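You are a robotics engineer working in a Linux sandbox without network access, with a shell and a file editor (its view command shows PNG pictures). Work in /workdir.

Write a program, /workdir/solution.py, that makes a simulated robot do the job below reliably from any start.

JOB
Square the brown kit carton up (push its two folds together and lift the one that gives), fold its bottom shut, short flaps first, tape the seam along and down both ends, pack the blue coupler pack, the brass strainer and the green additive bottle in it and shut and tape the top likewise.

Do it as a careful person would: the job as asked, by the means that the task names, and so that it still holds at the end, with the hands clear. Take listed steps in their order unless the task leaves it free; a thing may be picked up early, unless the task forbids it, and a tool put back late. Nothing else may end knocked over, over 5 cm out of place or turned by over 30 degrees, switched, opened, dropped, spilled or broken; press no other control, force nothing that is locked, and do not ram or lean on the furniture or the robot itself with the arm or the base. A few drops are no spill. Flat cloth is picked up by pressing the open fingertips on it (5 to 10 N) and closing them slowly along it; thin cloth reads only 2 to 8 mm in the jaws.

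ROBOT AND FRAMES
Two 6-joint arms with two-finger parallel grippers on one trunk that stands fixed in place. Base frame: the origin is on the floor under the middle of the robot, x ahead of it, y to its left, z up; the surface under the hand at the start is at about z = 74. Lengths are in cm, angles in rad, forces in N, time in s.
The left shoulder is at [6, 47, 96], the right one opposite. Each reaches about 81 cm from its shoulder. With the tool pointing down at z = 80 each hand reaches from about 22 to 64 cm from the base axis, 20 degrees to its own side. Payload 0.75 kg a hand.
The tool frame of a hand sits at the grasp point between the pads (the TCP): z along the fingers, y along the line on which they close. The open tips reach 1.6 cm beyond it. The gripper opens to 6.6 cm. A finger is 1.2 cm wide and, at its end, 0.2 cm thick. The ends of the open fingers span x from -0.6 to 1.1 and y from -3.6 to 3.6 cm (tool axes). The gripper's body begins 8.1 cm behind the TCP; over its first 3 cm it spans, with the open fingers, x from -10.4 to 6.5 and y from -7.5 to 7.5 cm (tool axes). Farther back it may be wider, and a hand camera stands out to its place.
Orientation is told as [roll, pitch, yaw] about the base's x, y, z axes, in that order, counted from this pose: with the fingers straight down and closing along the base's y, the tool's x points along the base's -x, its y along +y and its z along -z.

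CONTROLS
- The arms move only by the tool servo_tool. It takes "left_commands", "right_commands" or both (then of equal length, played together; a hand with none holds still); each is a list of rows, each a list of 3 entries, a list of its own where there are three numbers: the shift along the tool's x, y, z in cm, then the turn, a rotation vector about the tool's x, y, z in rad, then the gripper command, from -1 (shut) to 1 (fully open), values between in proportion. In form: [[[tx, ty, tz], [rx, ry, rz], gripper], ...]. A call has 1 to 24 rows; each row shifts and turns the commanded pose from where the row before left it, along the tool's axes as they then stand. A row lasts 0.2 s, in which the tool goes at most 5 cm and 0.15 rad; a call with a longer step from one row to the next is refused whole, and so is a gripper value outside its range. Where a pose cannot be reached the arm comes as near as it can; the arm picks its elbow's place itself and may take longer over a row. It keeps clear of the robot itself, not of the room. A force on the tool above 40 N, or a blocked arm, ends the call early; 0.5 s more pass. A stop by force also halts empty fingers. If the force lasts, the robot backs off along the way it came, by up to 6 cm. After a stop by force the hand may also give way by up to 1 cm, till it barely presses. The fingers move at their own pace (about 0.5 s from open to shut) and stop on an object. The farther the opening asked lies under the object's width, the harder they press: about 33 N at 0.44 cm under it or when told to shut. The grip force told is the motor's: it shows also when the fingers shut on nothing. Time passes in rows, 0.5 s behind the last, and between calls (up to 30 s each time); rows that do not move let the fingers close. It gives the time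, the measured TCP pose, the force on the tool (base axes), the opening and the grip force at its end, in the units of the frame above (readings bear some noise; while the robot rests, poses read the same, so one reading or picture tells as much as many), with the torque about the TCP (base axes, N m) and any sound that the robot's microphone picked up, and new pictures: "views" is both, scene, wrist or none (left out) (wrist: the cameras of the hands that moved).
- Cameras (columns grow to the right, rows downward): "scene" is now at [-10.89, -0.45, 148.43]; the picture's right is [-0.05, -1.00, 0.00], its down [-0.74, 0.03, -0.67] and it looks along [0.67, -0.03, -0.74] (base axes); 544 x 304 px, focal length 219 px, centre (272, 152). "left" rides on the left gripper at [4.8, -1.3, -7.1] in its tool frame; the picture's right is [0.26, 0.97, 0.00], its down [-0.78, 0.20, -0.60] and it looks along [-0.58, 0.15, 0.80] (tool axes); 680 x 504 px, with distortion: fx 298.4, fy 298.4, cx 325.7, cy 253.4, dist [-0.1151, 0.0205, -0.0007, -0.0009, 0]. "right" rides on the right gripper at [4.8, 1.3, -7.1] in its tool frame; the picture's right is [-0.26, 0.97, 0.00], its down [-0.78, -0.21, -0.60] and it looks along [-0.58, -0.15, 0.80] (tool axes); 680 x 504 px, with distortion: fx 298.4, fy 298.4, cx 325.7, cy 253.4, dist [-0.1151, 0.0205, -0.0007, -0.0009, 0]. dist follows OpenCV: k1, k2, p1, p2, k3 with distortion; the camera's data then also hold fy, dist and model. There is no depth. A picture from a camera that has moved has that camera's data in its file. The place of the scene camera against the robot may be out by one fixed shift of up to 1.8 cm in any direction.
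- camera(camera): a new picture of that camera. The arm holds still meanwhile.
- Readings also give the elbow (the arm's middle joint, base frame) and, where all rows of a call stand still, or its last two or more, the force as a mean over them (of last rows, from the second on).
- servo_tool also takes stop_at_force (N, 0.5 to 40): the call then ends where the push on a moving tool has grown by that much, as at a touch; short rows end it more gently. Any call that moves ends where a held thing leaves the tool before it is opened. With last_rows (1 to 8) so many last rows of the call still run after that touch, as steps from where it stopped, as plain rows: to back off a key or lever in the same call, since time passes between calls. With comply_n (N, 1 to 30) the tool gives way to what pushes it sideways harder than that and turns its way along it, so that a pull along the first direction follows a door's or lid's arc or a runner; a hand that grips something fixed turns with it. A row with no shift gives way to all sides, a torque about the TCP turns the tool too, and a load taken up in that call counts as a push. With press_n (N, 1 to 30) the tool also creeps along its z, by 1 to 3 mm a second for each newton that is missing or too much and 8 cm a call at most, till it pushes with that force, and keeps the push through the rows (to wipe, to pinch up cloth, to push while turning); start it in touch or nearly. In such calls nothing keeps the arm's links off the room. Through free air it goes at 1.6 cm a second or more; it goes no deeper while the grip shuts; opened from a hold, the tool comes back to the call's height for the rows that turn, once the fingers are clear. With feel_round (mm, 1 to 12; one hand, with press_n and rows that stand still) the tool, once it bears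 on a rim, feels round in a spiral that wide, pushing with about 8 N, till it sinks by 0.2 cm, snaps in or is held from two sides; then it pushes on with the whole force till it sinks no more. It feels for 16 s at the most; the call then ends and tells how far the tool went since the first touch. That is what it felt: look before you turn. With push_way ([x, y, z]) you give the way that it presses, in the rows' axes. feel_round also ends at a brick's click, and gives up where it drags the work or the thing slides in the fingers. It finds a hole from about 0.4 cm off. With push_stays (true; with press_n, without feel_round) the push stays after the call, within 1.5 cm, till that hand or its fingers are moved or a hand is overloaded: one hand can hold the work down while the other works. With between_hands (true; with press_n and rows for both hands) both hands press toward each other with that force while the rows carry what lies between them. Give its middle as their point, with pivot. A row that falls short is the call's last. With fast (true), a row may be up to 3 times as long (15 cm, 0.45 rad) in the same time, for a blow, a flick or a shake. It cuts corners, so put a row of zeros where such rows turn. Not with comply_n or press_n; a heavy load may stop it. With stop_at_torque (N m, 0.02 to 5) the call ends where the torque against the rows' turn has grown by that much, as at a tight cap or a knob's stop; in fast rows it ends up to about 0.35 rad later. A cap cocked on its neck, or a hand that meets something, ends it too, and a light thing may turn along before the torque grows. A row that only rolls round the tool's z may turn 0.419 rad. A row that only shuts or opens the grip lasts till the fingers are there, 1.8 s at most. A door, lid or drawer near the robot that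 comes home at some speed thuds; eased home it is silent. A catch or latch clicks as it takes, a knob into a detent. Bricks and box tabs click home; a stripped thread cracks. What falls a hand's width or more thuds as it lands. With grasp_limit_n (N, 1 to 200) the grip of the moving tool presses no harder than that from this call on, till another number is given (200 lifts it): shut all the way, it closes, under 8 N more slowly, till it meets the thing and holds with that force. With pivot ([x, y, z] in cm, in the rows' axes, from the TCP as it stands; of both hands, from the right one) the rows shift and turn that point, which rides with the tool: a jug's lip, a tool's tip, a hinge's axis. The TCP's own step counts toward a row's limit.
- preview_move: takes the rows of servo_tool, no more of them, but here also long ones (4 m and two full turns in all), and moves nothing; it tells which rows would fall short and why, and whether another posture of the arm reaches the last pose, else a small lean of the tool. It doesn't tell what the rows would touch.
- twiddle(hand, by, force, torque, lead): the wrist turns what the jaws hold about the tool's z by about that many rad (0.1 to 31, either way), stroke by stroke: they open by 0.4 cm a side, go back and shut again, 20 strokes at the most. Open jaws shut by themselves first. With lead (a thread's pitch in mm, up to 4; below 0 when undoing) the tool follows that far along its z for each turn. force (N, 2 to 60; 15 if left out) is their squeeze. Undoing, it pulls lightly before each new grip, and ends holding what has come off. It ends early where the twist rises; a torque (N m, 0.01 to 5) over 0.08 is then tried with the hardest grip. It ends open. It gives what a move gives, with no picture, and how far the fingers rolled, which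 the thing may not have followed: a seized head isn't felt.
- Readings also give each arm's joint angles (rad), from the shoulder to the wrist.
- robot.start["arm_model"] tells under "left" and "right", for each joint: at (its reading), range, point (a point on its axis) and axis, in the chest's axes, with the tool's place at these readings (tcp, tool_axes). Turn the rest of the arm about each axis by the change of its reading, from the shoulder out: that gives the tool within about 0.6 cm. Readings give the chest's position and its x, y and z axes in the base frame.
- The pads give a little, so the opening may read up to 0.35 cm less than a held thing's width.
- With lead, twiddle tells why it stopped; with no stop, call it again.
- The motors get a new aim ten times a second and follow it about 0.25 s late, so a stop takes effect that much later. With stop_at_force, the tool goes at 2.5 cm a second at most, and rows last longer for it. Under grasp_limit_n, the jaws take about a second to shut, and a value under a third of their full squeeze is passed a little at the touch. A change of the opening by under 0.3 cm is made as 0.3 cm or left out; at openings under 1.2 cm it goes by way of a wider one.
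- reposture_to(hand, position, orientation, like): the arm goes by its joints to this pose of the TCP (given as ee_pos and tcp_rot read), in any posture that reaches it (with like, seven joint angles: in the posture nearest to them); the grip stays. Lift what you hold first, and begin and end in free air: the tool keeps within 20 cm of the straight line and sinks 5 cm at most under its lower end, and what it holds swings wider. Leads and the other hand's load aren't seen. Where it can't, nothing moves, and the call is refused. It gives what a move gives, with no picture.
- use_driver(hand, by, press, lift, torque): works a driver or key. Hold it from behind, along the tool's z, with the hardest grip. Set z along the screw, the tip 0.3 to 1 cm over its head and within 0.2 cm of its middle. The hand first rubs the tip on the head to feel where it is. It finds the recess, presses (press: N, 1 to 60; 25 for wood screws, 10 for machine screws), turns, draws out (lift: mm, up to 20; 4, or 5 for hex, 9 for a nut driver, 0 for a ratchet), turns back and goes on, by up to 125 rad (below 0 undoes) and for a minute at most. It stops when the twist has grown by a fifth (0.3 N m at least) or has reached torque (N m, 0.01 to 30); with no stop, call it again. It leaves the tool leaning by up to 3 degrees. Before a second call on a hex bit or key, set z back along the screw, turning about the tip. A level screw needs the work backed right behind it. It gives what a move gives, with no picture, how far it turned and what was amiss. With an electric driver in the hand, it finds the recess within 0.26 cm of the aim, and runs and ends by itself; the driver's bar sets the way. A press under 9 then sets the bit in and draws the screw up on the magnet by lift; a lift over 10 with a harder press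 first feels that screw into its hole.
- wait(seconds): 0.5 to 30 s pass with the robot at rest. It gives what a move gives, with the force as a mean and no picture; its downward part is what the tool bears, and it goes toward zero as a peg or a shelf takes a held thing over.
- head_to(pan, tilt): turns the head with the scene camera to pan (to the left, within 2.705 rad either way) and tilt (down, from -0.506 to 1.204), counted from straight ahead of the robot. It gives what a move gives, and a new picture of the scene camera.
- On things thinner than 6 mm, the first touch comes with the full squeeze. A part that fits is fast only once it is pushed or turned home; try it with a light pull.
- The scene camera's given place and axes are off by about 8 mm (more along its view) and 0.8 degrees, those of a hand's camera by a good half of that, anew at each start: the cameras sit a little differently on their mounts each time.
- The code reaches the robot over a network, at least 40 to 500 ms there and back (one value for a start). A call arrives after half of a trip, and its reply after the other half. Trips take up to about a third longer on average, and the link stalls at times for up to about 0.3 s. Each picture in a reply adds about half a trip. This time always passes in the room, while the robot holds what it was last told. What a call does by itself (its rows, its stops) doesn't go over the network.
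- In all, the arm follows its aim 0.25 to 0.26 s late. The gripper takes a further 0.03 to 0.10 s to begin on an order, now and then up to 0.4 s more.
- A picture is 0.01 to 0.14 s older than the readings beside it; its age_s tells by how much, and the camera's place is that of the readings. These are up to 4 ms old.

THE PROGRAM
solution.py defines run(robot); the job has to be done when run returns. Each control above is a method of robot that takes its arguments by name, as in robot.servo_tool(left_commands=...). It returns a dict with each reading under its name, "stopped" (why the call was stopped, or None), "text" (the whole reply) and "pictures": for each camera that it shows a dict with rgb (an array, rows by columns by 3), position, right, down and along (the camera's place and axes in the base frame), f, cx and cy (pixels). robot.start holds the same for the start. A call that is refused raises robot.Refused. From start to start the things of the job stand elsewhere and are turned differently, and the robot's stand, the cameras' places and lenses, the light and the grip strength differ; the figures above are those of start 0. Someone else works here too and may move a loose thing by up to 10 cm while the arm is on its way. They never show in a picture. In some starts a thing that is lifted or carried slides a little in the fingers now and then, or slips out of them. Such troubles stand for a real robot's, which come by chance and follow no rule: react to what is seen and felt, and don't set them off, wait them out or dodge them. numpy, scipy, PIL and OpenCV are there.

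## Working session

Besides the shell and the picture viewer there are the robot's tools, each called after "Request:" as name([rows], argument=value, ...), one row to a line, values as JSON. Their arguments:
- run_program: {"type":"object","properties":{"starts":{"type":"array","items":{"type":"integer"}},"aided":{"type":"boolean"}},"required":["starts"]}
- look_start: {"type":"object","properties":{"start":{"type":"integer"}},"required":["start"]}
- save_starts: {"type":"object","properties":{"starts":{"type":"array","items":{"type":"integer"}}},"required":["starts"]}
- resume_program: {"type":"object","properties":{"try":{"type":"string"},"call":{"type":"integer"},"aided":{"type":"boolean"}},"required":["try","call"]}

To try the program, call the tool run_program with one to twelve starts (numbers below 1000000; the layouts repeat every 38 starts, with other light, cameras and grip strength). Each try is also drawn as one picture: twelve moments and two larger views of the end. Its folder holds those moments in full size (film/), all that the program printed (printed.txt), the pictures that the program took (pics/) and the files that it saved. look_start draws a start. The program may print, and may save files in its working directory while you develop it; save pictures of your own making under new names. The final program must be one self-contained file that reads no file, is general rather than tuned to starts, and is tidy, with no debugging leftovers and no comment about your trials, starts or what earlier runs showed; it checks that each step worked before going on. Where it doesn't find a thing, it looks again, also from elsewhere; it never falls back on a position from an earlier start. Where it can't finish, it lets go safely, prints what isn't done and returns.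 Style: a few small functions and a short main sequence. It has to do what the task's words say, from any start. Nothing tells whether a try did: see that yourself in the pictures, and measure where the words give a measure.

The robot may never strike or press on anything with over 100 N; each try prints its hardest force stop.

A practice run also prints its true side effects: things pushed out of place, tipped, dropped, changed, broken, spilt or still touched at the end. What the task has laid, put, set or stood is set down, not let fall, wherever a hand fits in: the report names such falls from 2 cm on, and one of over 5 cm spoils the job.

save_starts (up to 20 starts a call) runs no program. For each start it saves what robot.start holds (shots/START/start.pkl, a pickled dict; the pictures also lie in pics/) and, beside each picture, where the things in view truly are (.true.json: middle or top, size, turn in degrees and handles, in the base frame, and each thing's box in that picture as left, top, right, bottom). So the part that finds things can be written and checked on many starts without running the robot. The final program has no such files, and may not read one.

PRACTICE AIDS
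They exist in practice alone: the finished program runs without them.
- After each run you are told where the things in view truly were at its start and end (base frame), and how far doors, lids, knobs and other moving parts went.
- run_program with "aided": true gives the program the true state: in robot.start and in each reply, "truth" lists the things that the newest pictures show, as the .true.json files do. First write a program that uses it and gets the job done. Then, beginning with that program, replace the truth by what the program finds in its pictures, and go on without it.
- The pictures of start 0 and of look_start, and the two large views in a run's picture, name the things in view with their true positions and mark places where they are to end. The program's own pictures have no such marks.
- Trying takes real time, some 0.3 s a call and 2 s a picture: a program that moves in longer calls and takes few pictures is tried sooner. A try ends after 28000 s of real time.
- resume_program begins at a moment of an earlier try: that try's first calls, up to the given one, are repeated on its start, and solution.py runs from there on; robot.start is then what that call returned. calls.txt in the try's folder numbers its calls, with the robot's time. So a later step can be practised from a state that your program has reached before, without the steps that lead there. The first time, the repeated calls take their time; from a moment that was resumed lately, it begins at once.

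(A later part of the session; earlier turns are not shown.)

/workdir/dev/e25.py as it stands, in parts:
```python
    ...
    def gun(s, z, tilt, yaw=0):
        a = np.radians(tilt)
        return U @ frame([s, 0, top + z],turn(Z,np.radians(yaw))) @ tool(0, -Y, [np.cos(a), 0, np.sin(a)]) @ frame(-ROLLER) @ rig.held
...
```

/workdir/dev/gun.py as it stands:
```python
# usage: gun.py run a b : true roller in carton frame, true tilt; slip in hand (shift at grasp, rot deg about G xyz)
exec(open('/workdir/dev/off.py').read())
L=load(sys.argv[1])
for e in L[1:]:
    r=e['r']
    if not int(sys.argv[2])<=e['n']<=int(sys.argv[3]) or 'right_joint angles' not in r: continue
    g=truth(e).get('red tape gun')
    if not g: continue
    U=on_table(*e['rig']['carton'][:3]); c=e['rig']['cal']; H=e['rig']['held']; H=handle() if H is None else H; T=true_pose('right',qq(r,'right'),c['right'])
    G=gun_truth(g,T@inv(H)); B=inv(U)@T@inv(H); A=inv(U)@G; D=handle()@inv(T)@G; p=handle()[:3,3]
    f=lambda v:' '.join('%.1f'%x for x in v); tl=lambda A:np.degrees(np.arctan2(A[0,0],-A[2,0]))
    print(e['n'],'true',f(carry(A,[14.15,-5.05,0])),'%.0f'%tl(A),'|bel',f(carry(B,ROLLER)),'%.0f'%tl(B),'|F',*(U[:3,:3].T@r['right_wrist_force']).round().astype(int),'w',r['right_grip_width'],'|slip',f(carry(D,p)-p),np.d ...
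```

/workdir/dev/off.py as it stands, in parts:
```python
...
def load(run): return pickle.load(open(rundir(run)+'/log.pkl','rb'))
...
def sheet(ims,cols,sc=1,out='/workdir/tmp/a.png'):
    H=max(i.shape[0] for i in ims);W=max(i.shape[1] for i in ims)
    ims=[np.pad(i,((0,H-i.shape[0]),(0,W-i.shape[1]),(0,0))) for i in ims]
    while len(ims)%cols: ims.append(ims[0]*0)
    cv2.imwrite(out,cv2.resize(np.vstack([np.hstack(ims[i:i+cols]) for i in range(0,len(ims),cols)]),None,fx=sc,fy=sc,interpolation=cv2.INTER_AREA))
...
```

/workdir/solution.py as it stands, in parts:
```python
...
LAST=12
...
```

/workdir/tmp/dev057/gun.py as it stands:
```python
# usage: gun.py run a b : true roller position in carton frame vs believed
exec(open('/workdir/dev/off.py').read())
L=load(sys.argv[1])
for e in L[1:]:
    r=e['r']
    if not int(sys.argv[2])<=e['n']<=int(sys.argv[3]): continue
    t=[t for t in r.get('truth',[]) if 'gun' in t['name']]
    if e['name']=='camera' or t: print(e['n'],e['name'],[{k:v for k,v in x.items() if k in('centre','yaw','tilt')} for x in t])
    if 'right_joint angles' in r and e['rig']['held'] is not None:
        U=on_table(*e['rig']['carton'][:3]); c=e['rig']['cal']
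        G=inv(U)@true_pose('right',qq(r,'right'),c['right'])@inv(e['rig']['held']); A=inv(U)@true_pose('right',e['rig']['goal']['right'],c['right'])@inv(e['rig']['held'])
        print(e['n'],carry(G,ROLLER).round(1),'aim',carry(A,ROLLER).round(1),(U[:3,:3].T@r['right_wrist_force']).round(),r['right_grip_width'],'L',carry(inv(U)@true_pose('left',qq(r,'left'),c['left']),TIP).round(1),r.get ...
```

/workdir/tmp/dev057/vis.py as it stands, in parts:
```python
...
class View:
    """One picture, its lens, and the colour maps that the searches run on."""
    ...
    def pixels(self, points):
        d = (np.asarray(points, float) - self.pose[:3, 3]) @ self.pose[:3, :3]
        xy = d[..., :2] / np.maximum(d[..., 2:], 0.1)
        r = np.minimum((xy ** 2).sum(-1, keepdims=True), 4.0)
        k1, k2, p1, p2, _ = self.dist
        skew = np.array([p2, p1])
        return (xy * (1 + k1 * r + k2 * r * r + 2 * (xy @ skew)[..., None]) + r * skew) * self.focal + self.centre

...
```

```bash
cd /workdir; ls runs | tail -12; python3 dev/gun.py 58.2 136 175
```

```text
052_start7
053_start19
053_start30
054_start19
055_start19
056_start19
057_start19
058_start2
058_start3
058_start7
059_start2
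060_start2
136 true 36.6 -31.6 2.9 90 |bel 35.9 -31.7 2.5 90 |F 4 2 -4 w 6.6 |slip 0.3 -0.0 0.2 [-2  0 -1] 
137 true 36.6 -31.6 2.9 90 |bel 35.9 -31.6 2.6 90 |F 1 1 -4 w 6.6 |slip 0.4 -0.0 0.1 [-2  0 -1] 
138 true 36.6 -31.6 2.9 90 |bel 35.9 -31.7 2.8 90 |F 2 0 -4 w 6.6 |slip 0.3 0.0 0.0 [-2  0 -1] 
139 true 36.5 -31.6 2.9 90 |bel 35.8 -31.6 2.7 90 |F 2 1 0 w 2.2 |slip 0.3 0.0 -0.0 [-1  0 -1] 
140 true 36.7 -31.3 10.5 90 |bel 35.6 -31.8 13.6 102 |F 3 1 -8 w 2.2 |slip 0.5 0.1 0.1 [ 0 10 -1] 
142 true 16.2 5.1 35.7 -61 |bel 13.0 2.3 35.8 -67 |F -7 -3 -5 w 2.2 |slip -0.4 -0.0 -0.5 [ 0 11  0] 
143 true 16.8 3.8 21.3 1 |bel 16.1 0.1 21.3 0 |F -7 -7 -9 w 2.2 |slip -0.3 0.5 -0.2 [-2 11  0] 
144 true 15.7 3.3 12.6 -3 |bel 14.8 0.0 12.7 -3 |F 4 4 -2 w 2.2 |slip -0.3 0.6 -0.2 [-5 10  1] 
146 true 14.5 0.4 13.3 -2 |bel 13.5 0.1 13.5 -3 |F -5 -6 -6 w 2.2 |slip -0.3 0.6 -0.3 [ 0 10  1] 
147 true 13.1 0.8 12.1 -3 |bel 11.9 0.1 12.4 -4 |F 9 6 -3 w 2.2 |slip -0.3 0.6 -0.4 [ 3 11  2] 
148 true 13.1 0.7 15.1 -2 |bel 11.7 0.3 15.6 -4 |F -1 -7 -9 w 2.2 |slip -0.2 0.5 -0.4 [ 0 10  3] 
149 true 14.6 0.5 13.1 -2 |bel 13.6 -0.0 13.5 -3 |F 1 2 -2 w 2.2 |slip -0.2 0.7 -0.3 [ 2 11  1] 
150 true 12.9 0.6 11.9 -2 |bel 11.2 0.2 12.5 -5 |F 10 6 -1 w 2.25 |slip -0.3 0.6 -0.4 [ 1 10  3] 
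151 true 13.0 0.9 15.2 -1 |bel 10.9 0.3 15.8 -5 |F -3 -6 -8 w 2.25 |slip -0.3 0.6 -0.4 [ 2 11  4] rip
152 true 13.1 0.6 18.3 -0 |bel 11.0 0.5 19.0 -5 |F -3 -8 -9 w 2.25 |slip -0.1 0.5 -0.3 [-2 10  5] rip
153 true 9.3 1.2 20.0 4 |bel 8.7 0.6 20.5 4 |F 6 6 4 w 2.2 |slip 0.0 0.6 -0.5 [ 1 10  0] rip
154 true 8.9 0.9 20.1 8 |bel 8.3 0.4 20.5 8 |F 4 7 9 w 2.2 |slip 0.0 0.6 -0.5 [ 1 10  0] rip
155 true 5.8 0.5 20.0 10 |bel 4.9 0.2 20.4 10 |F 4 6 9 w 2.2 |slip 0.1 0.6 -0.6 [ 0 10  1] rip
156 true 5.5 0.5 20.0 10 |bel 4.8 0.2 20.5 9 |F 3 5 8 w 2.2 |slip 0.1 0.6 -0.6 [0 9 0] 
157 true 5.7 0.4 20.0 10 |bel 4.8 0.1 20.4 9 |F 2 3 9 w 2.2 |slip 0.0 0.5 -0.6 [ 0 10  1] rip
158 true -6.5 0.4 20.1 40 |bel -7.9 0.1 20.1 38 |F 1 1 6 w 2.2 |slip 0.2 0.3 -0.8 [2 9 2] rip, rip,
159 true -8.8 0.4 20.1 48 |bel -10.4 -0.0 19.9 45 |F 3 -5 0 w 2.2 |slip 0.3 0.2 -0.8 [1 9 3] rip
160 true -11.7 0.4 19.3 53 |bel -12.8 -0.0 19.6 52 |F 3 -5 -5 w 2.2 |slip 0.4 0.2 -0.8 [1 9 0] rip
161 true -12.3 0.4 16.9 56 |bel -13.2 -0.1 17.3 56 |F -1 1 -3 w 2.2 |slip 0.5 0.1 -0.8 [1 9 0] 
162 true -12.3 0.3 15.8 52 |bel -12.1 -0.0 17.3 57 |F -7 6 -4 w 2.27 |slip 0.6 0.2 -0.9 [ 2  8 -5] 
163 true -12.3 0.2 11.7 51 |bel -11.9 -0.1 13.5 57 |F -5 1 -2 w 2.33 |slip 0.6 0.2 -0.9 [ 2  8 -6] rip
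164 true -12.1 0.2 11.5 44 |bel -11.6 -0.0 13.2 50 |F -6 5 -4 w 2.33 |slip 0.6 0.4 -0.9 [ 2  8 -6] 
165 true -12.7 0.0 11.9 39 |bel -12.1 0.2 13.3 44 |F -8 5 -2 w 2.33 |slip 0.5 0.4 -0.8 [ 3  7 -6] 
166 true -13.5 0.2 12.1 32 |bel -12.5 0.1 13.4 38 |F -9 3 0 w 2.33 |slip 0.5 0.5 -0.9 [ 3  7 -6] 
167 true -14.1 0.3 12.6 25 |bel -13.0 0.4 13.7 32 |F -9 5 1 w 2.33 |slip 0.4 0.5 -0.8 [ 4  7 -6] 
168 true -14.6 0.4 13.1 19 |bel -13.4 0.6 14.1 25 |F -10 3 2 w 2.35 |slip 0.4 0.6 -0.8 [ 4  6 -7] 
169 true -13.2 0.4 13.2 20 |bel -12.2 0.5 14.2 26 |F -1 3 -2 w 2.35 |slip 0.4 0.6 -0.8 [ 3  7 -6] 
170 true -13.0 1.3 13.1 21 |bel -12.2 0.5 14.1 26 |F 0 1 -2 w 2.3 |slip 0.4 0.6 -0.8 [ 1 10 -6] 
171 true -13.1 5.2 28.9 -74 |bel -13.5 3.9 29.1 -74 |F 0 0 -1 w 2.2 |slip 0.1 -0.4 -0.7 [ 0 12 -1] snap
172 true 37.5 -31.7 10.6 91 |bel 36.3 -32.0 10.2 90 |F 1 -1 -2 w 2.2 |slip 0.9 0.0 0.1 [-1 10 -1] 
173 true 37.6 -31.1 2.9 89 |bel 36.4 -31.5 0.1 79 |F -4 -1 1 w 2.2 |slip 0.8 0.0 -0.0 [ 0  2 -1] 
174 true 37.7 -31.5 2.9 90 |bel 36.4 -31.6 2.9 90 |F -2 0 2 w 6.6 |slip 0.9 -0.1 -0.1 [-2  0 -1] 
175 true 37.7 -31.5 2.9 90 |bel 35.8 -32.0 13.5 102 |F 3 1 -2 w 6.6 |slip -0.2 -0.5 -7.4 [-2 10 -1] 
```

```bash
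cd /workdir; cat > dev/snaps.py <<'E'
exec(open('/workdir/dev/off.py').read())
import subprocess
for run in sys.argv[1:]:
    L=load(run)
    for e in L[1:]:
        if 'snap' in e['r'].get('heard',''):
            print('==',run,e['n'],e['r']['heard'][:150]); sys.stdout.flush()
            subprocess.run(['python3','dev/gun.py',run,str(e['n']-3),str(e['n'])])
E
python3 dev/snaps.py 57.19 58.7 58.3; python3 dev/gun.py 59.2 160 190;  python3 dev/gun.py 60.2 160 190; cat dev/e24.py dev/e25.py
```

```text
== 57.19 297 snap, rip
294 true -13.3 0.6 10.4 56 |bel -13.2 -0.1 10.3 56 |F 2 -4 -3 w 2.17 |slip -0.5 -0.1 0.4 [1 3 0] 
295 true -12.5 0.4 10.2 57 |bel -12.3 -0.2 10.3 57 |F -7 3 -4 w 2.17 |slip -0.5 -0.1 0.3 [0 3 0] rip
296 true -12.5 0.3 6.1 57 |bel -12.2 -0.1 6.3 58 |F -6 0 -2 w 2.19 |slip -0.5 -0.1 0.4 [ 1  2 -1] rip
297 true -12.3 0.2 5.7 49 |bel -12.0 -0.4 5.9 50 |F -6 4 -6 w 2.21 |slip -0.5 -0.1 0.4 [ 1  3 -1] snap, rip
== 57.19 299 snap
296 true -12.5 0.3 6.1 57 |bel -12.2 -0.1 6.3 58 |F -6 0 -2 w 2.19 |slip -0.5 -0.1 0.4 [ 1  2 -1] rip
297 true -12.3 0.2 5.7 49 |bel -12.0 -0.4 5.9 50 |F -6 4 -6 w 2.21 |slip -0.5 -0.1 0.4 [ 1  3 -1] snap, rip
298 true -16.5 0.5 7.3 47 |bel -16.1 0.0 7.5 49 |F 3 -4 -3 w 2.21 |slip -0.5 -0.1 0.4 [ 1  3 -1] 
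299 true -2.6 -27.5 22.5 29 |bel -1.9 -28.0 22.5 30 |F -1 2 -2 w 2.21 |slip -0.7 -0.1 0.4 [ 1  3 -2] snap
== 58.7 163 snap
160 true -12.1 0.2 17.9 55 |bel -12.3 -0.2 17.5 57 |F -7 4 -4 w 2.2 |slip -0.1 0.9 -0.2 [ 0  1 -2] rip
161 true -12.1 0.2 13.7 55 |bel -12.0 -0.2 13.6 58 |F -5 -1 -1 w 2.24 |slip -0.1 0.9 -0.3 [ 1  1 -3] rip
162 true -12.1 0.1 13.1 46 |bel -11.8 -0.3 13.0 50 |F -8 5 -4 w 2.24 |slip -0.2 1.0 -0.4 [ 2  1 -4] 
163 true -12.3 -0.1 13.1 40 |bel -11.8 -0.3 13.0 44 |F -7 5 -5 w 2.24 |slip -0.3 0.9 -0.2 [ 1  1 -4] snap
== 58.7 305 snap, rip
303 true 14.5 0.4 6.1 -2 |bel 13.7 0.1 6.0 -3 |F -3 -4 -5 w 2.16 |slip -0.6 0.6 -0.5 [-3  7  1] 
304 true 13.1 0.6 5.2 -3 |bel 12.2 -0.0 5.2 -4 |F 9 6 -4 w 2.2 |slip -0.6 0.6 -0.5 [0 7 1] rip
305 true 13.3 0.7 7.4 -2 |bel 12.1 0.0 7.6 -4 |F 6 1 -7 w 2.2 |slip -0.5 0.5 -0.5 [-1  7  2] snap, rip
== 58.7 318 snap, rip
315 true -12.1 0.6 10.8 56 |bel -12.9 0.1 10.3 56 |F 3 -4 -4 w 2.16 |slip -0.1 0.8 -0.2 [0 8 0] 
316 true -12.0 0.4 10.1 55 |bel -12.4 -0.1 9.9 57 |F -7 3 -5 w 2.2 |slip -0.1 0.8 -0.2 [ 0  8 -1] rip
317 true -11.9 0.6 6.2 55 |bel -12.2 -0.1 6.1 57 |F -6 0 -2 w 2.2 |slip -0.2 0.8 -0.3 [ 0  8 -2] rip
318 true -12.2 0.4 5.1 45 |bel -11.8 -0.3 5.5 50 |F -7 4 -6 w 2.24 |slip -0.2 0.9 -0.2 [ 0  9 -4] snap, rip
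== 58.7 320 snap
317 true -11.9 0.6 6.2 55 |bel -12.2 -0.1 6.1 57 |F -6 0 -2 w 2.2 |slip -0.2 0.8 -0.3 [ 0  8 -2] rip
318 true -12.2 0.4 5.1 45 |bel -11.8 -0.3 5.5 50 |F -7 4 -6 w 2.24 |slip -0.2 0.9 -0.2 [ 0  9 -4] snap, rip
319 true -16.2 0.8 7.1 44 |bel -16.0 0.0 7.4 48 |F 4 -4 -4 w 2.24 |slip -0.2 1.0 -0.2 [ 0  9 -4] 
320 true -1.6 -27.4 21.9 26 |bel -1.6 -28.1 22.2 30 |F -1 1 -2 w 2.24 |slip 0.1 1.1 -0.2 [-1  9 -4] snap
== 58.3 176 snap
173 true -12.8 0.0 16.7 55 |bel -12.0 0.1 17.3 57 |F -8 6 -4 w 2.23 |slip -0.6 -0.3 0.3 [ 0  1 -2] rip
174 true -12.8 -0.1 12.8 54 |bel -11.7 -0.2 13.8 57 |F -6 1 -2 w 2.26 |slip -0.6 -0.3 0.2 [ 1  1 -3] rip
175 true -12.8 -0.1 12.4 46 |bel -11.6 -0.2 13.3 50 |F -6 5 -5 w 2.26 |slip -0.5 -0.4 0.2 [ 1  1 -4] 
176 true -13.1 -0.3 12.5 40 |bel -11.6 -0.2 13.4 44 |F -6 6 -5 w 2.26 |slip -0.5 -0.3 0.2 [ 1  0 -4] snap
== 58.3 345 snap, rip
343 true 13.1 0.2 5.2 -4 |bel 13.4 0.1 5.6 -3 |F -1 0 -7 w 2.17 |slip -0.0 -0.2 -0.0 [-1  4 -1] 
344 true 12.8 0.2 4.8 -1 |bel 12.1 0.1 5.4 -4 |F 10 6 -4 w 2.2 |slip 0.0 -0.2 -0.1 [-1  4  3] rip
345 true 12.8 -0.0 7.1 -1 |bel 11.7 0.0 7.8 -4 |F 4 0 -6 w 2.23 |slip 0.0 -0.2 0.0 [-2  4  4] snap, rip
== 58.3 359 snap
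356 true -12.7 -0.8 9.0 54 |bel -11.9 -0.2 10.2 57 |F -8 4 -5 w 2.23 |slip -0.1 -0.3 0.5 [ 2  3 -3] rip
357 true -12.7 -1.2 5.0 53 |bel -11.6 -0.2 6.4 58 |F -5 1 -2 w 2.23 |slip -0.2 -0.3 0.4 [ 2  2 -4] 
358 true -12.6 -1.4 4.6 46 |bel -11.4 -0.2 5.9 50 |F -6 5 -7 w 2.26 |slip -0.1 -0.3 0.4 [ 2  1 -4] 
359 true -13.0 -1.3 5.0 40 |bel -11.5 -0.1 6.3 45 |F -7 4 -4 w 2.26 |slip -0.1 -0.3 0.4 [ 3  1 -5] snap
== 58.3 400 snap, rip
398 true 13.1 -0.2 5.1 -4 |bel 13.4 -0.1 5.3 -3 |F 4 6 -4 w 2.17 |slip -0.2 -0.2 -0.2 [-1  0  0] 
399 true 12.6 0.1 4.9 -2 |bel 12.0 -0.1 5.3 -4 |F 8 5 -4 w 2.2 |slip -0.2 -0.1 -0.1 [0 1 2] rip
400 true 12.5 -0.1 7.2 -1 |bel 11.7 -0.2 7.7 -4 |F 4 0 -7 w 2.23 |slip -0.1 -0.2 -0.1 [-2  1  3] snap, rip
== 58.3 412 rip, snap, rip
409 true -12.8 -0.6 12.0 52 |bel -12.5 -0.2 12.2 52 |F 3 -5 -4 w 2.17 |slip -0.5 -0.5 0.3 [0 1 0] 
410 true -13.0 -0.6 9.9 56 |bel -12.8 -0.2 10.1 56 |F 3 -5 -4 w 2.17 |slip -0.5 -0.4 0.3 [0 1 0] 
411 true -12.7 -0.7 9.0 55 |bel -12.0 -0.3 9.8 57 |F -8 4 -4 w 2.23 |slip -0.4 -0.3 0.3 [ 1  0 -3] rip
412 true -12.8 -1.0 4.8 54 |bel -11.7 -0.4 5.9 57 |F -6 1 -2 w 2.23 |slip -0.4 -0.3 0.3 [ 2  0 -4] rip, snap
== 58.3 414 snap
411 true -12.7 -0.7 9.0 55 |bel -12.0 -0.3 9.8 57 |F -8 4 -4 w 2.23 |slip -0.4 -0.3 0.3 [ 1  0 -3] rip
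412 true -12.8 -1.0 4.8 54 |bel -11.7 -0.4 5.9 57 |F -6 1 -2 w 2.23 |slip -0.4 -0.3 0.3 [ 2  0 -4] rip, snap
413 true -12.7 -1.1 4.6 46 |bel -11.5 -0.3 5.7 50 |F -7 5 -6 w 2.26 |slip -0.2 -0.4 0.3 [ 2 -1 -4] 
414 true -12.9 -1.0 5.1 41 |bel -11.5 -0.3 6.0 44 |F -7 5 -4 w 2.26 |slip -0.4 -0.4 0.2 [ 2 -1 -4] snap
164 true -12.1 0.1 11.8 52 |bel -11.9 -0.1 13.4 57 |F -5 1 -2 w 2.33 |slip 0.5 0.3 -0.9 [ 2  8 -6] 
165 true -12.8 0.1 11.8 38 |bel -12.1 0.1 13.4 44 |F -8 6 -2 w 2.33 |slip 0.6 0.4 -0.8 [ 3  7 -6] 
166 true -13.5 0.3 12.1 32 |bel -12.6 0.2 13.5 38 |F -9 5 0 w 2.33 |slip 0.5 0.4 -0.9 [ 3  7 -6] 
167 true -13.7 0.4 11.6 32 |bel -12.8 0.7 13.0 38 |F -11 3 7 w 2.33 |slip 0.5 0.4 -0.9 [ 3  6 -6] 
168 true -13.9 0.4 11.7 31 |bel -12.5 0.8 13.1 39 |F -14 4 6 w 2.38 |slip 0.4 0.5 -0.8 [ 4  6 -8] 
169 true -15.7 0.3 11.0 23 |bel -14.5 0.4 12.1 30 |F -2 0 -5 w 2.38 |slip 0.3 0.5 -0.8 [ 4  7 -7] 
170 true -18.1 1.0 13.3 2 |bel -16.7 1.4 13.7 9 |F -7 0 3 w 2.35 |slip 0.2 0.6 -0.8 [ 5  5 -7] 
171 true -17.7 0.7 13.1 5 |bel -17.3 2.7 13.4 8 |F -12 6 21 w 2.27 |slip 0.1 0.6 -0.9 [ 5  1 -3] 
172 true -15.2 0.6 15.2 7 |bel -15.1 0.2 15.8 10 |F -1 -4 -6 w 2.23 |slip 0.2 0.7 -0.8 [ 0  9 -3] 
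164 true -13.0 0.1 12.1 36 |bel -12.2 0.2 13.5 42 |F -9 5 -2 w 2.33 |slip 0.5 0.4 -0.8 [ 3  7 -6] 
166 true -12.9 -0.3 12.2 36 |bel -12.1 0.3 13.5 42 |F -9 5 -2 w 2.35 |slip 0.5 0.4 -0.9 [ 4  5 -6] 
167 true -12.9 -0.6 12.2 36 |bel -12.2 0.3 13.6 41 |F -8 6 -1 w 2.35 |slip 0.6 0.4 -0.9 [ 4  5 -6] 
168 true -13.2 -0.8 12.3 36 |bel -12.5 0.4 13.6 41 |F -9 5 -1 w 2.35 |slip 0.5 0.5 -0.8 [ 5  4 -6] 
169 true -12.2 -1.4 11.5 50 |bel -11.3 -0.3 13.6 58 |F -1 -4 -4 w 2.4 |slip 0.6 0.3 -0.9 [ 5  3 -8] snap
170 true -17.6 0.1 13.0 35 |bel -16.9 -0.3 14.5 41 |F 0 -1 -8 w 2.35 |slip 0.5 0.4 -0.9 [ 1  9 -6] 
def main(rig,spy):
    p=calibrate(rig); t=spy.truth['back wall']; F=lying(*p,FLAT); print('flat',p,'err',carry(frame([p[0],p[1],74.9],turn(Z,p[2])),[26,0,0])-t['pivot'],np.degrees(wrap(p[2]-np.arctan2(t['axis'][1],t['axis'][0])-np.pi/2)))
    rig.travel(left=REST,right=REST,views='scene')
    g=spy.truth.get('red tape gun')
    if g:
        t=np.radians(36); T=frame(np.add(g['centre'],[0,0,10]),turn(Z,np.radians(5)))@tool([-4.6,-1.65,-.9],[np.sin(t),0,-np.cos(t)],-Y)
        rig.travel(right=[T],views='wrist')
        for dx in (0,1,2,3,4):
            D=inv(T)@frame([dx,0,-10])@T
            r=spy.preview_move(right_commands=[[D[:3,3].tolist(),[0,0,0],1]]); print(g['centre'][0]+dx,r['text'][:150])
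            if g['centre'][0]>38: break
    for n in ('blue coupler pack','brass strainer','green additive bottle'):
        c=np.array(spy.truth[n]['centre']); d=unit(np.r_[c[:2]-[6,47],0])
        rig.travel(left=[eased('left',tips(np.r_[c[:2],TABLE+10],d*.4-Z,-d))],views='wrist')
def main(rig,spy):
    def say(tag):
        g=spy.truth['red tape gun']; T=rig.pose('right'); G=T@inv(handle())
        print(spy.n,tag,'g',carry(inv(G),np.add(g['centre'],[.5,0,0])).round(1),g['yaw'],g['tilt'],'nom %.0f %.0f'%(np.degrees(np.arctan2(G[1,0],G[0,0])),np.degrees(np.arccos(G[2,2]))),rig.width('right'),np.round(U[:3,:3].T@rig.reply['right_wrist_force']),rig.heard)
    def gun(s, z, tilt, yaw=0):
        a = np.radians(tilt)
        return U @ frame([s, 0, top + z],turn(Z,np.radians(yaw))) @ tool(0, -Y, [np.cos(a), 0, np.sin(a)]) @ frame(-ROLLER) @ rig.held
    def roll(stops, push=(0, 0, 0), speed=3.5,views='none'):
        rig.move(speed=speed, rest=1,views=views, push={'right': U[:3, :3] @ push}, right=[gun(*stop) for stop in stops]); say(str(stops[-1]))
        return 'snap' in rig.heard
    top=18.9; U=on_table(*rig.carton[:3])
    (roll([(-12.5,-5.8,40)],5*X) or not rig.look('left') or roll([(-12.5,-5.8,40,3)],5*X) or roll([(-12.5,-5.8,40,6)],5*X) or roll([(-12.5,-5.8,40,10)],5*X)
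     or roll([(-12.5,-5.8,56,4)],7*X) or roll([(-12.5,-6.5,56,4)],7*X) or roll([(-12.5,-6.5,40,4)],7*X))
    roll([(-17,-4,40)]); rig.look('scene')
```

```bash
cd /workdir; cat dev/see.py dev/film.py; ls runs/058_start7 runs/058_start7/film; ls runs/058_start7/pics | tail -12; python3 - <<'E'
exec(open('/workdir/dev/off.py').read())
for run in ('58.7','58.3','58.2','57.19'):
    L=load(run)
    print(run,[(e['n'],e['r']['heard']) for e in L[1:] if e['r'].get('heard')])
E
```

```text
# usage: see.py run cols scale call:cam ...   (cam l/r/s; call alone = all cams); scene cropped+enlarged
exec(open('/workdir/dev/off.py').read())
L=load(sys.argv[1]); ims=[]
for a in sys.argv[4:]:
    n,_,c=a.partition(':')
    for e in L:
        if 'n' in e and (n=='' or e['n']==int(n)):
            for k,p in e['r'].get('pictures',{}).items():
                if c and k[0] not in c: continue
                im=p['rgb'][:,:,::-1].copy()
                if k=='scene':
                    v=View(k,p,None); u=v.pixels([42,float(os.environ.get('CY',-12)),86]); w=p['f']*float(os.environ.get('W',1.1))
                    im=cv2.resize(cv2.getRectSubPix(im,(int(w),int(w*504/680)),tuple(u)),(680,504),interpolation=cv2.INTER_CUBIC)
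                elif p['down'][2]>0: im=im[::-1,::-1].copy()
                cv2.putText(im,f"{e.get('n')}{k[0]}",(3,24),0,.9,(0,255,255),2); ims.append(im)
sheet(ims,int(sys.argv[2]),float(sys.argv[3]))
# usage: film.py run cols scale idx...  (crops the film frames)
exec(open('/workdir/dev/off.py').read())
d=rundir(sys.argv[1]); F=sorted(glob.glob(d+'/film/*.png')); ims=[]
for i in (map(int,sys.argv[4:]) if sys.argv[4:] else range(len(F))):
    im=cv2.imread(F[i]); h,w=im.shape[:2]; im=cv2.resize(im[int(.05*h):int(.8*h),int(.2*w):int(.8*w)],(680,476),interpolation=cv2.INTER_CUBIC); cv2.putText(im,F[i].split('/')[-1][:-4],(3,24),0,.9,(0,255,255),2); ims.append(im)
sheet(ims,int(sys.argv[2]),float(sys.argv[3]))
runs/058_start7:
calls.txt
film
film.png
log.pkl
pics
printed.txt
solution.py

runs/058_start7/film:
00_0s.png
01_39s.png
02_104s.png
03_153s.png
04_207s.png
05_335s.png
06_392s.png
07_469s.png
08_558s.png
09_646s.png
10_794s.png
11_809s.png
329_right.json
329_right.png
333_scene.json
333_scene.png
337_scene.json
337_scene.png
366_scene.json
366_scene.png
367_scene.json
367_scene.png
368_right.json
368_right.png
58.7 [(149, 'rip'), (150, 'rip'), (151, 'rip'), (152, 'rip'), (153, 'rip'), (156, 'rip, rip, rip, rip'), (160, 'rip'), (161, 'rip'), (163, 'snap'), (304, 'rip'), (305, 'snap, rip'), (306, 'rip'), (308, 'rip'), (309, 'rip'), (312, 'rip, rip, rip, rip'), (313, 'rip'), (316, 'rip'), (317, 'rip'), (318, 'snap, rip'), (320, 'snap')]
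58.3 [(162, 'rip'), (163, 'rip'), (164, 'rip'), (165, 'rip'), (166, 'rip'), (169, 'rip, rip, rip'), (170, 'rip'), (173, 'rip'), (174, 'rip'), (176, 'snap'), (344, 'rip'), (345, 'snap, rip'), (346, 'rip'), (347, 'rip'), (348, 'rip'), (349, 'rip'), (352, 'rip, rip, rip, rip'), (353, 'rip'), (356, 'rip'), (359, 'snap'), (365, 'thud'), (399, 'rip'), (400, 'snap, rip'), (401, 'rip'), (402, 'rip'), (403, 'rip'), (404, 'rip'), (407, 'rip, rip, rip, rip'), (408, 'rip'), (411, 'rip'), (412, 'rip, snap, rip'), (414, 'snap')]
58.2 [(151, 'rip'), (152, 'rip'), (153, 'rip'), (154, 'rip'), (155, 'rip'), (157, 'rip'), (158, 'rip, rip, rip, rip'), (159, 'rip'), (160, 'rip'), (163, 'rip'), (171, 'snap')]
57.19 [(283, 'rip'), (284, 'rip'), (285, 'rip'), (286, 'rip'), (287, 'rip'), (288, 'rip'), (290, 'rip'), (291, 'rip, rip, rip'), (292, 'rip'), (295, 'rip'), (296, 'rip'), (297, 'snap, rip'), (299, 'snap')]
```

```bash
cd /workdir; python3 - <<'E'
exec(open('/workdir/dev/off.py').read())
for run in ('58.7','57.19','58.3'):
    L=load(run); print(run,[(e['n'],list(e['r']['pictures'])) for e in L[1:] if e['r'].get('pictures') and e['n']>285])
E
python3 - <<'E'
import cv2
im=cv2.imread('/workdir/runs/058_start7/film.png'); print(im.shape)
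E
```

```text
58.7 [(292, ['scene']), (294, ['right']), (298, ['scene']), (302, ['scene']), (330, ['scene']), (331, ['scene']), (332, ['right'])]
57.19 [(307, ['scene'])]
58.3 [(296, ['scene']), (298, ['left']), (301, ['scene']), (322, ['scene']), (329, ['scene']), (331, ['right']), (338, ['scene']), (342, ['scene']), (376, ['scene']), (378, ['scene']), (385, ['scene']), (387, ['right']), (388, ['right']), (393, ['scene']), (397, ['scene']), (426, ['scene']), (427, ['scene']), (428, ['right'])]
(1000, 1280, 3)
```

View /workdir/runs/058_start7/film.png

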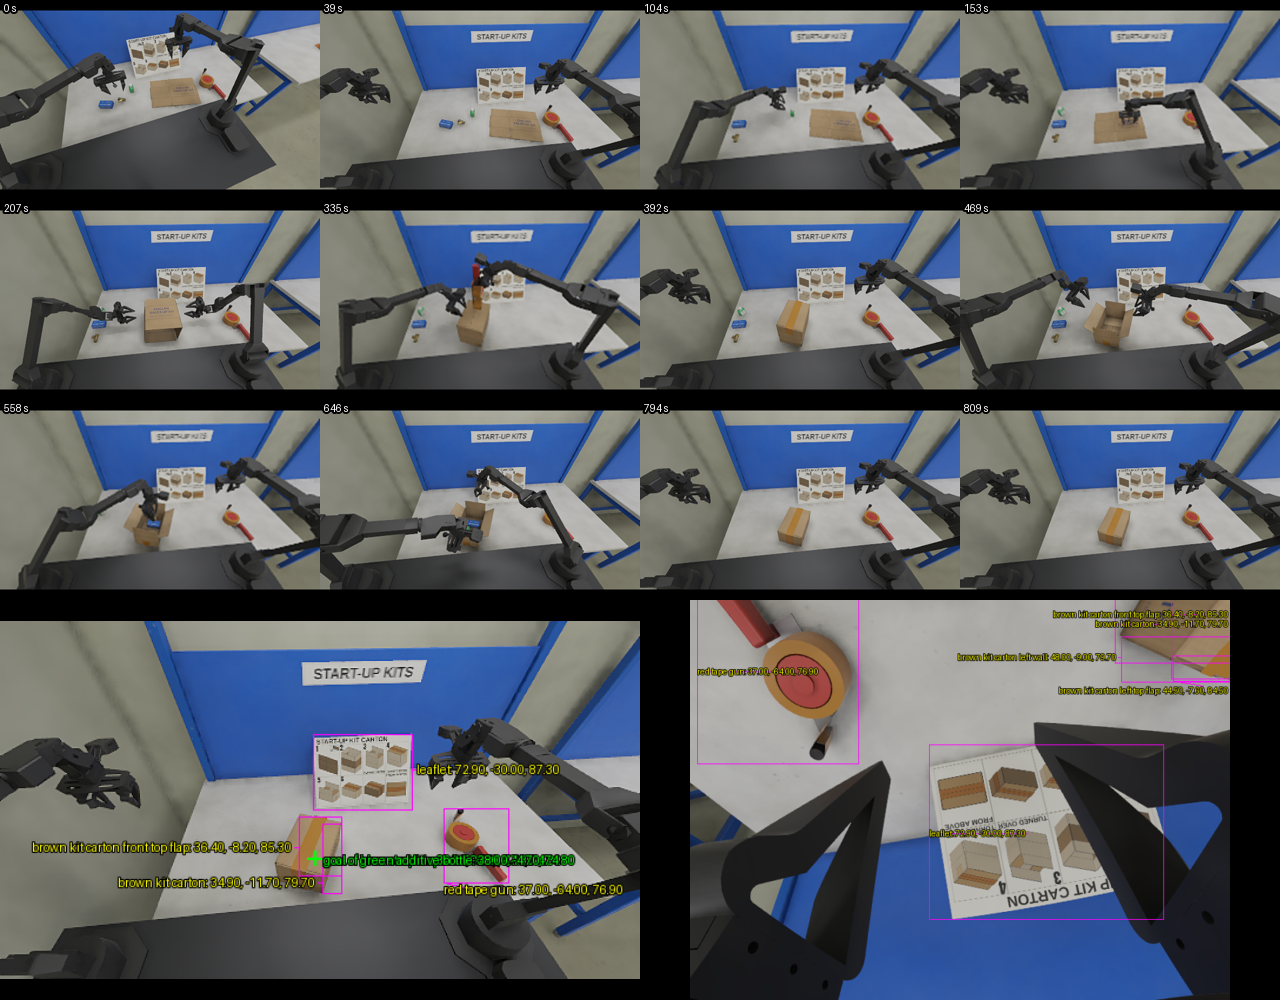

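```bash
cd /workdir
python3 - <<'E'
exec(open('/workdir/dev/off.py').read())
ims=[]
for run,ns in (('58.7',(174,175,176,331,332)),('57.19',(307,)),('58.3',(427,428)),('58.2',range(171,182))):
    L=load(run)
    for e in L[1:]:
        if e['n'] in ns:
            for k,p in e['r'].get('pictures',{}).items():
                im=p['rgb'][:,:,::-1].copy()
                if k=='scene':
                    v=View(k,p,None); u=v.pixels([36,-5,84]); w=p['f']*.5
                    im=cv2.resize(cv2.getRectSubPix(im,(int(w),int(w*504/680)),tuple(u)),(680,504),interpolation=cv2.INTER_CUBIC)
                elif p['down'][2]>0: im=im[::-1,::-1].copy()
                cv2.putText(im,f"{run} {e.get('n')}{k[0]}",(3,24),0,.9,(0,255,255),2); ims.append(im)
print(len(ims)); sheet(ims[:9],3,.62)
E
```

```text
7
```

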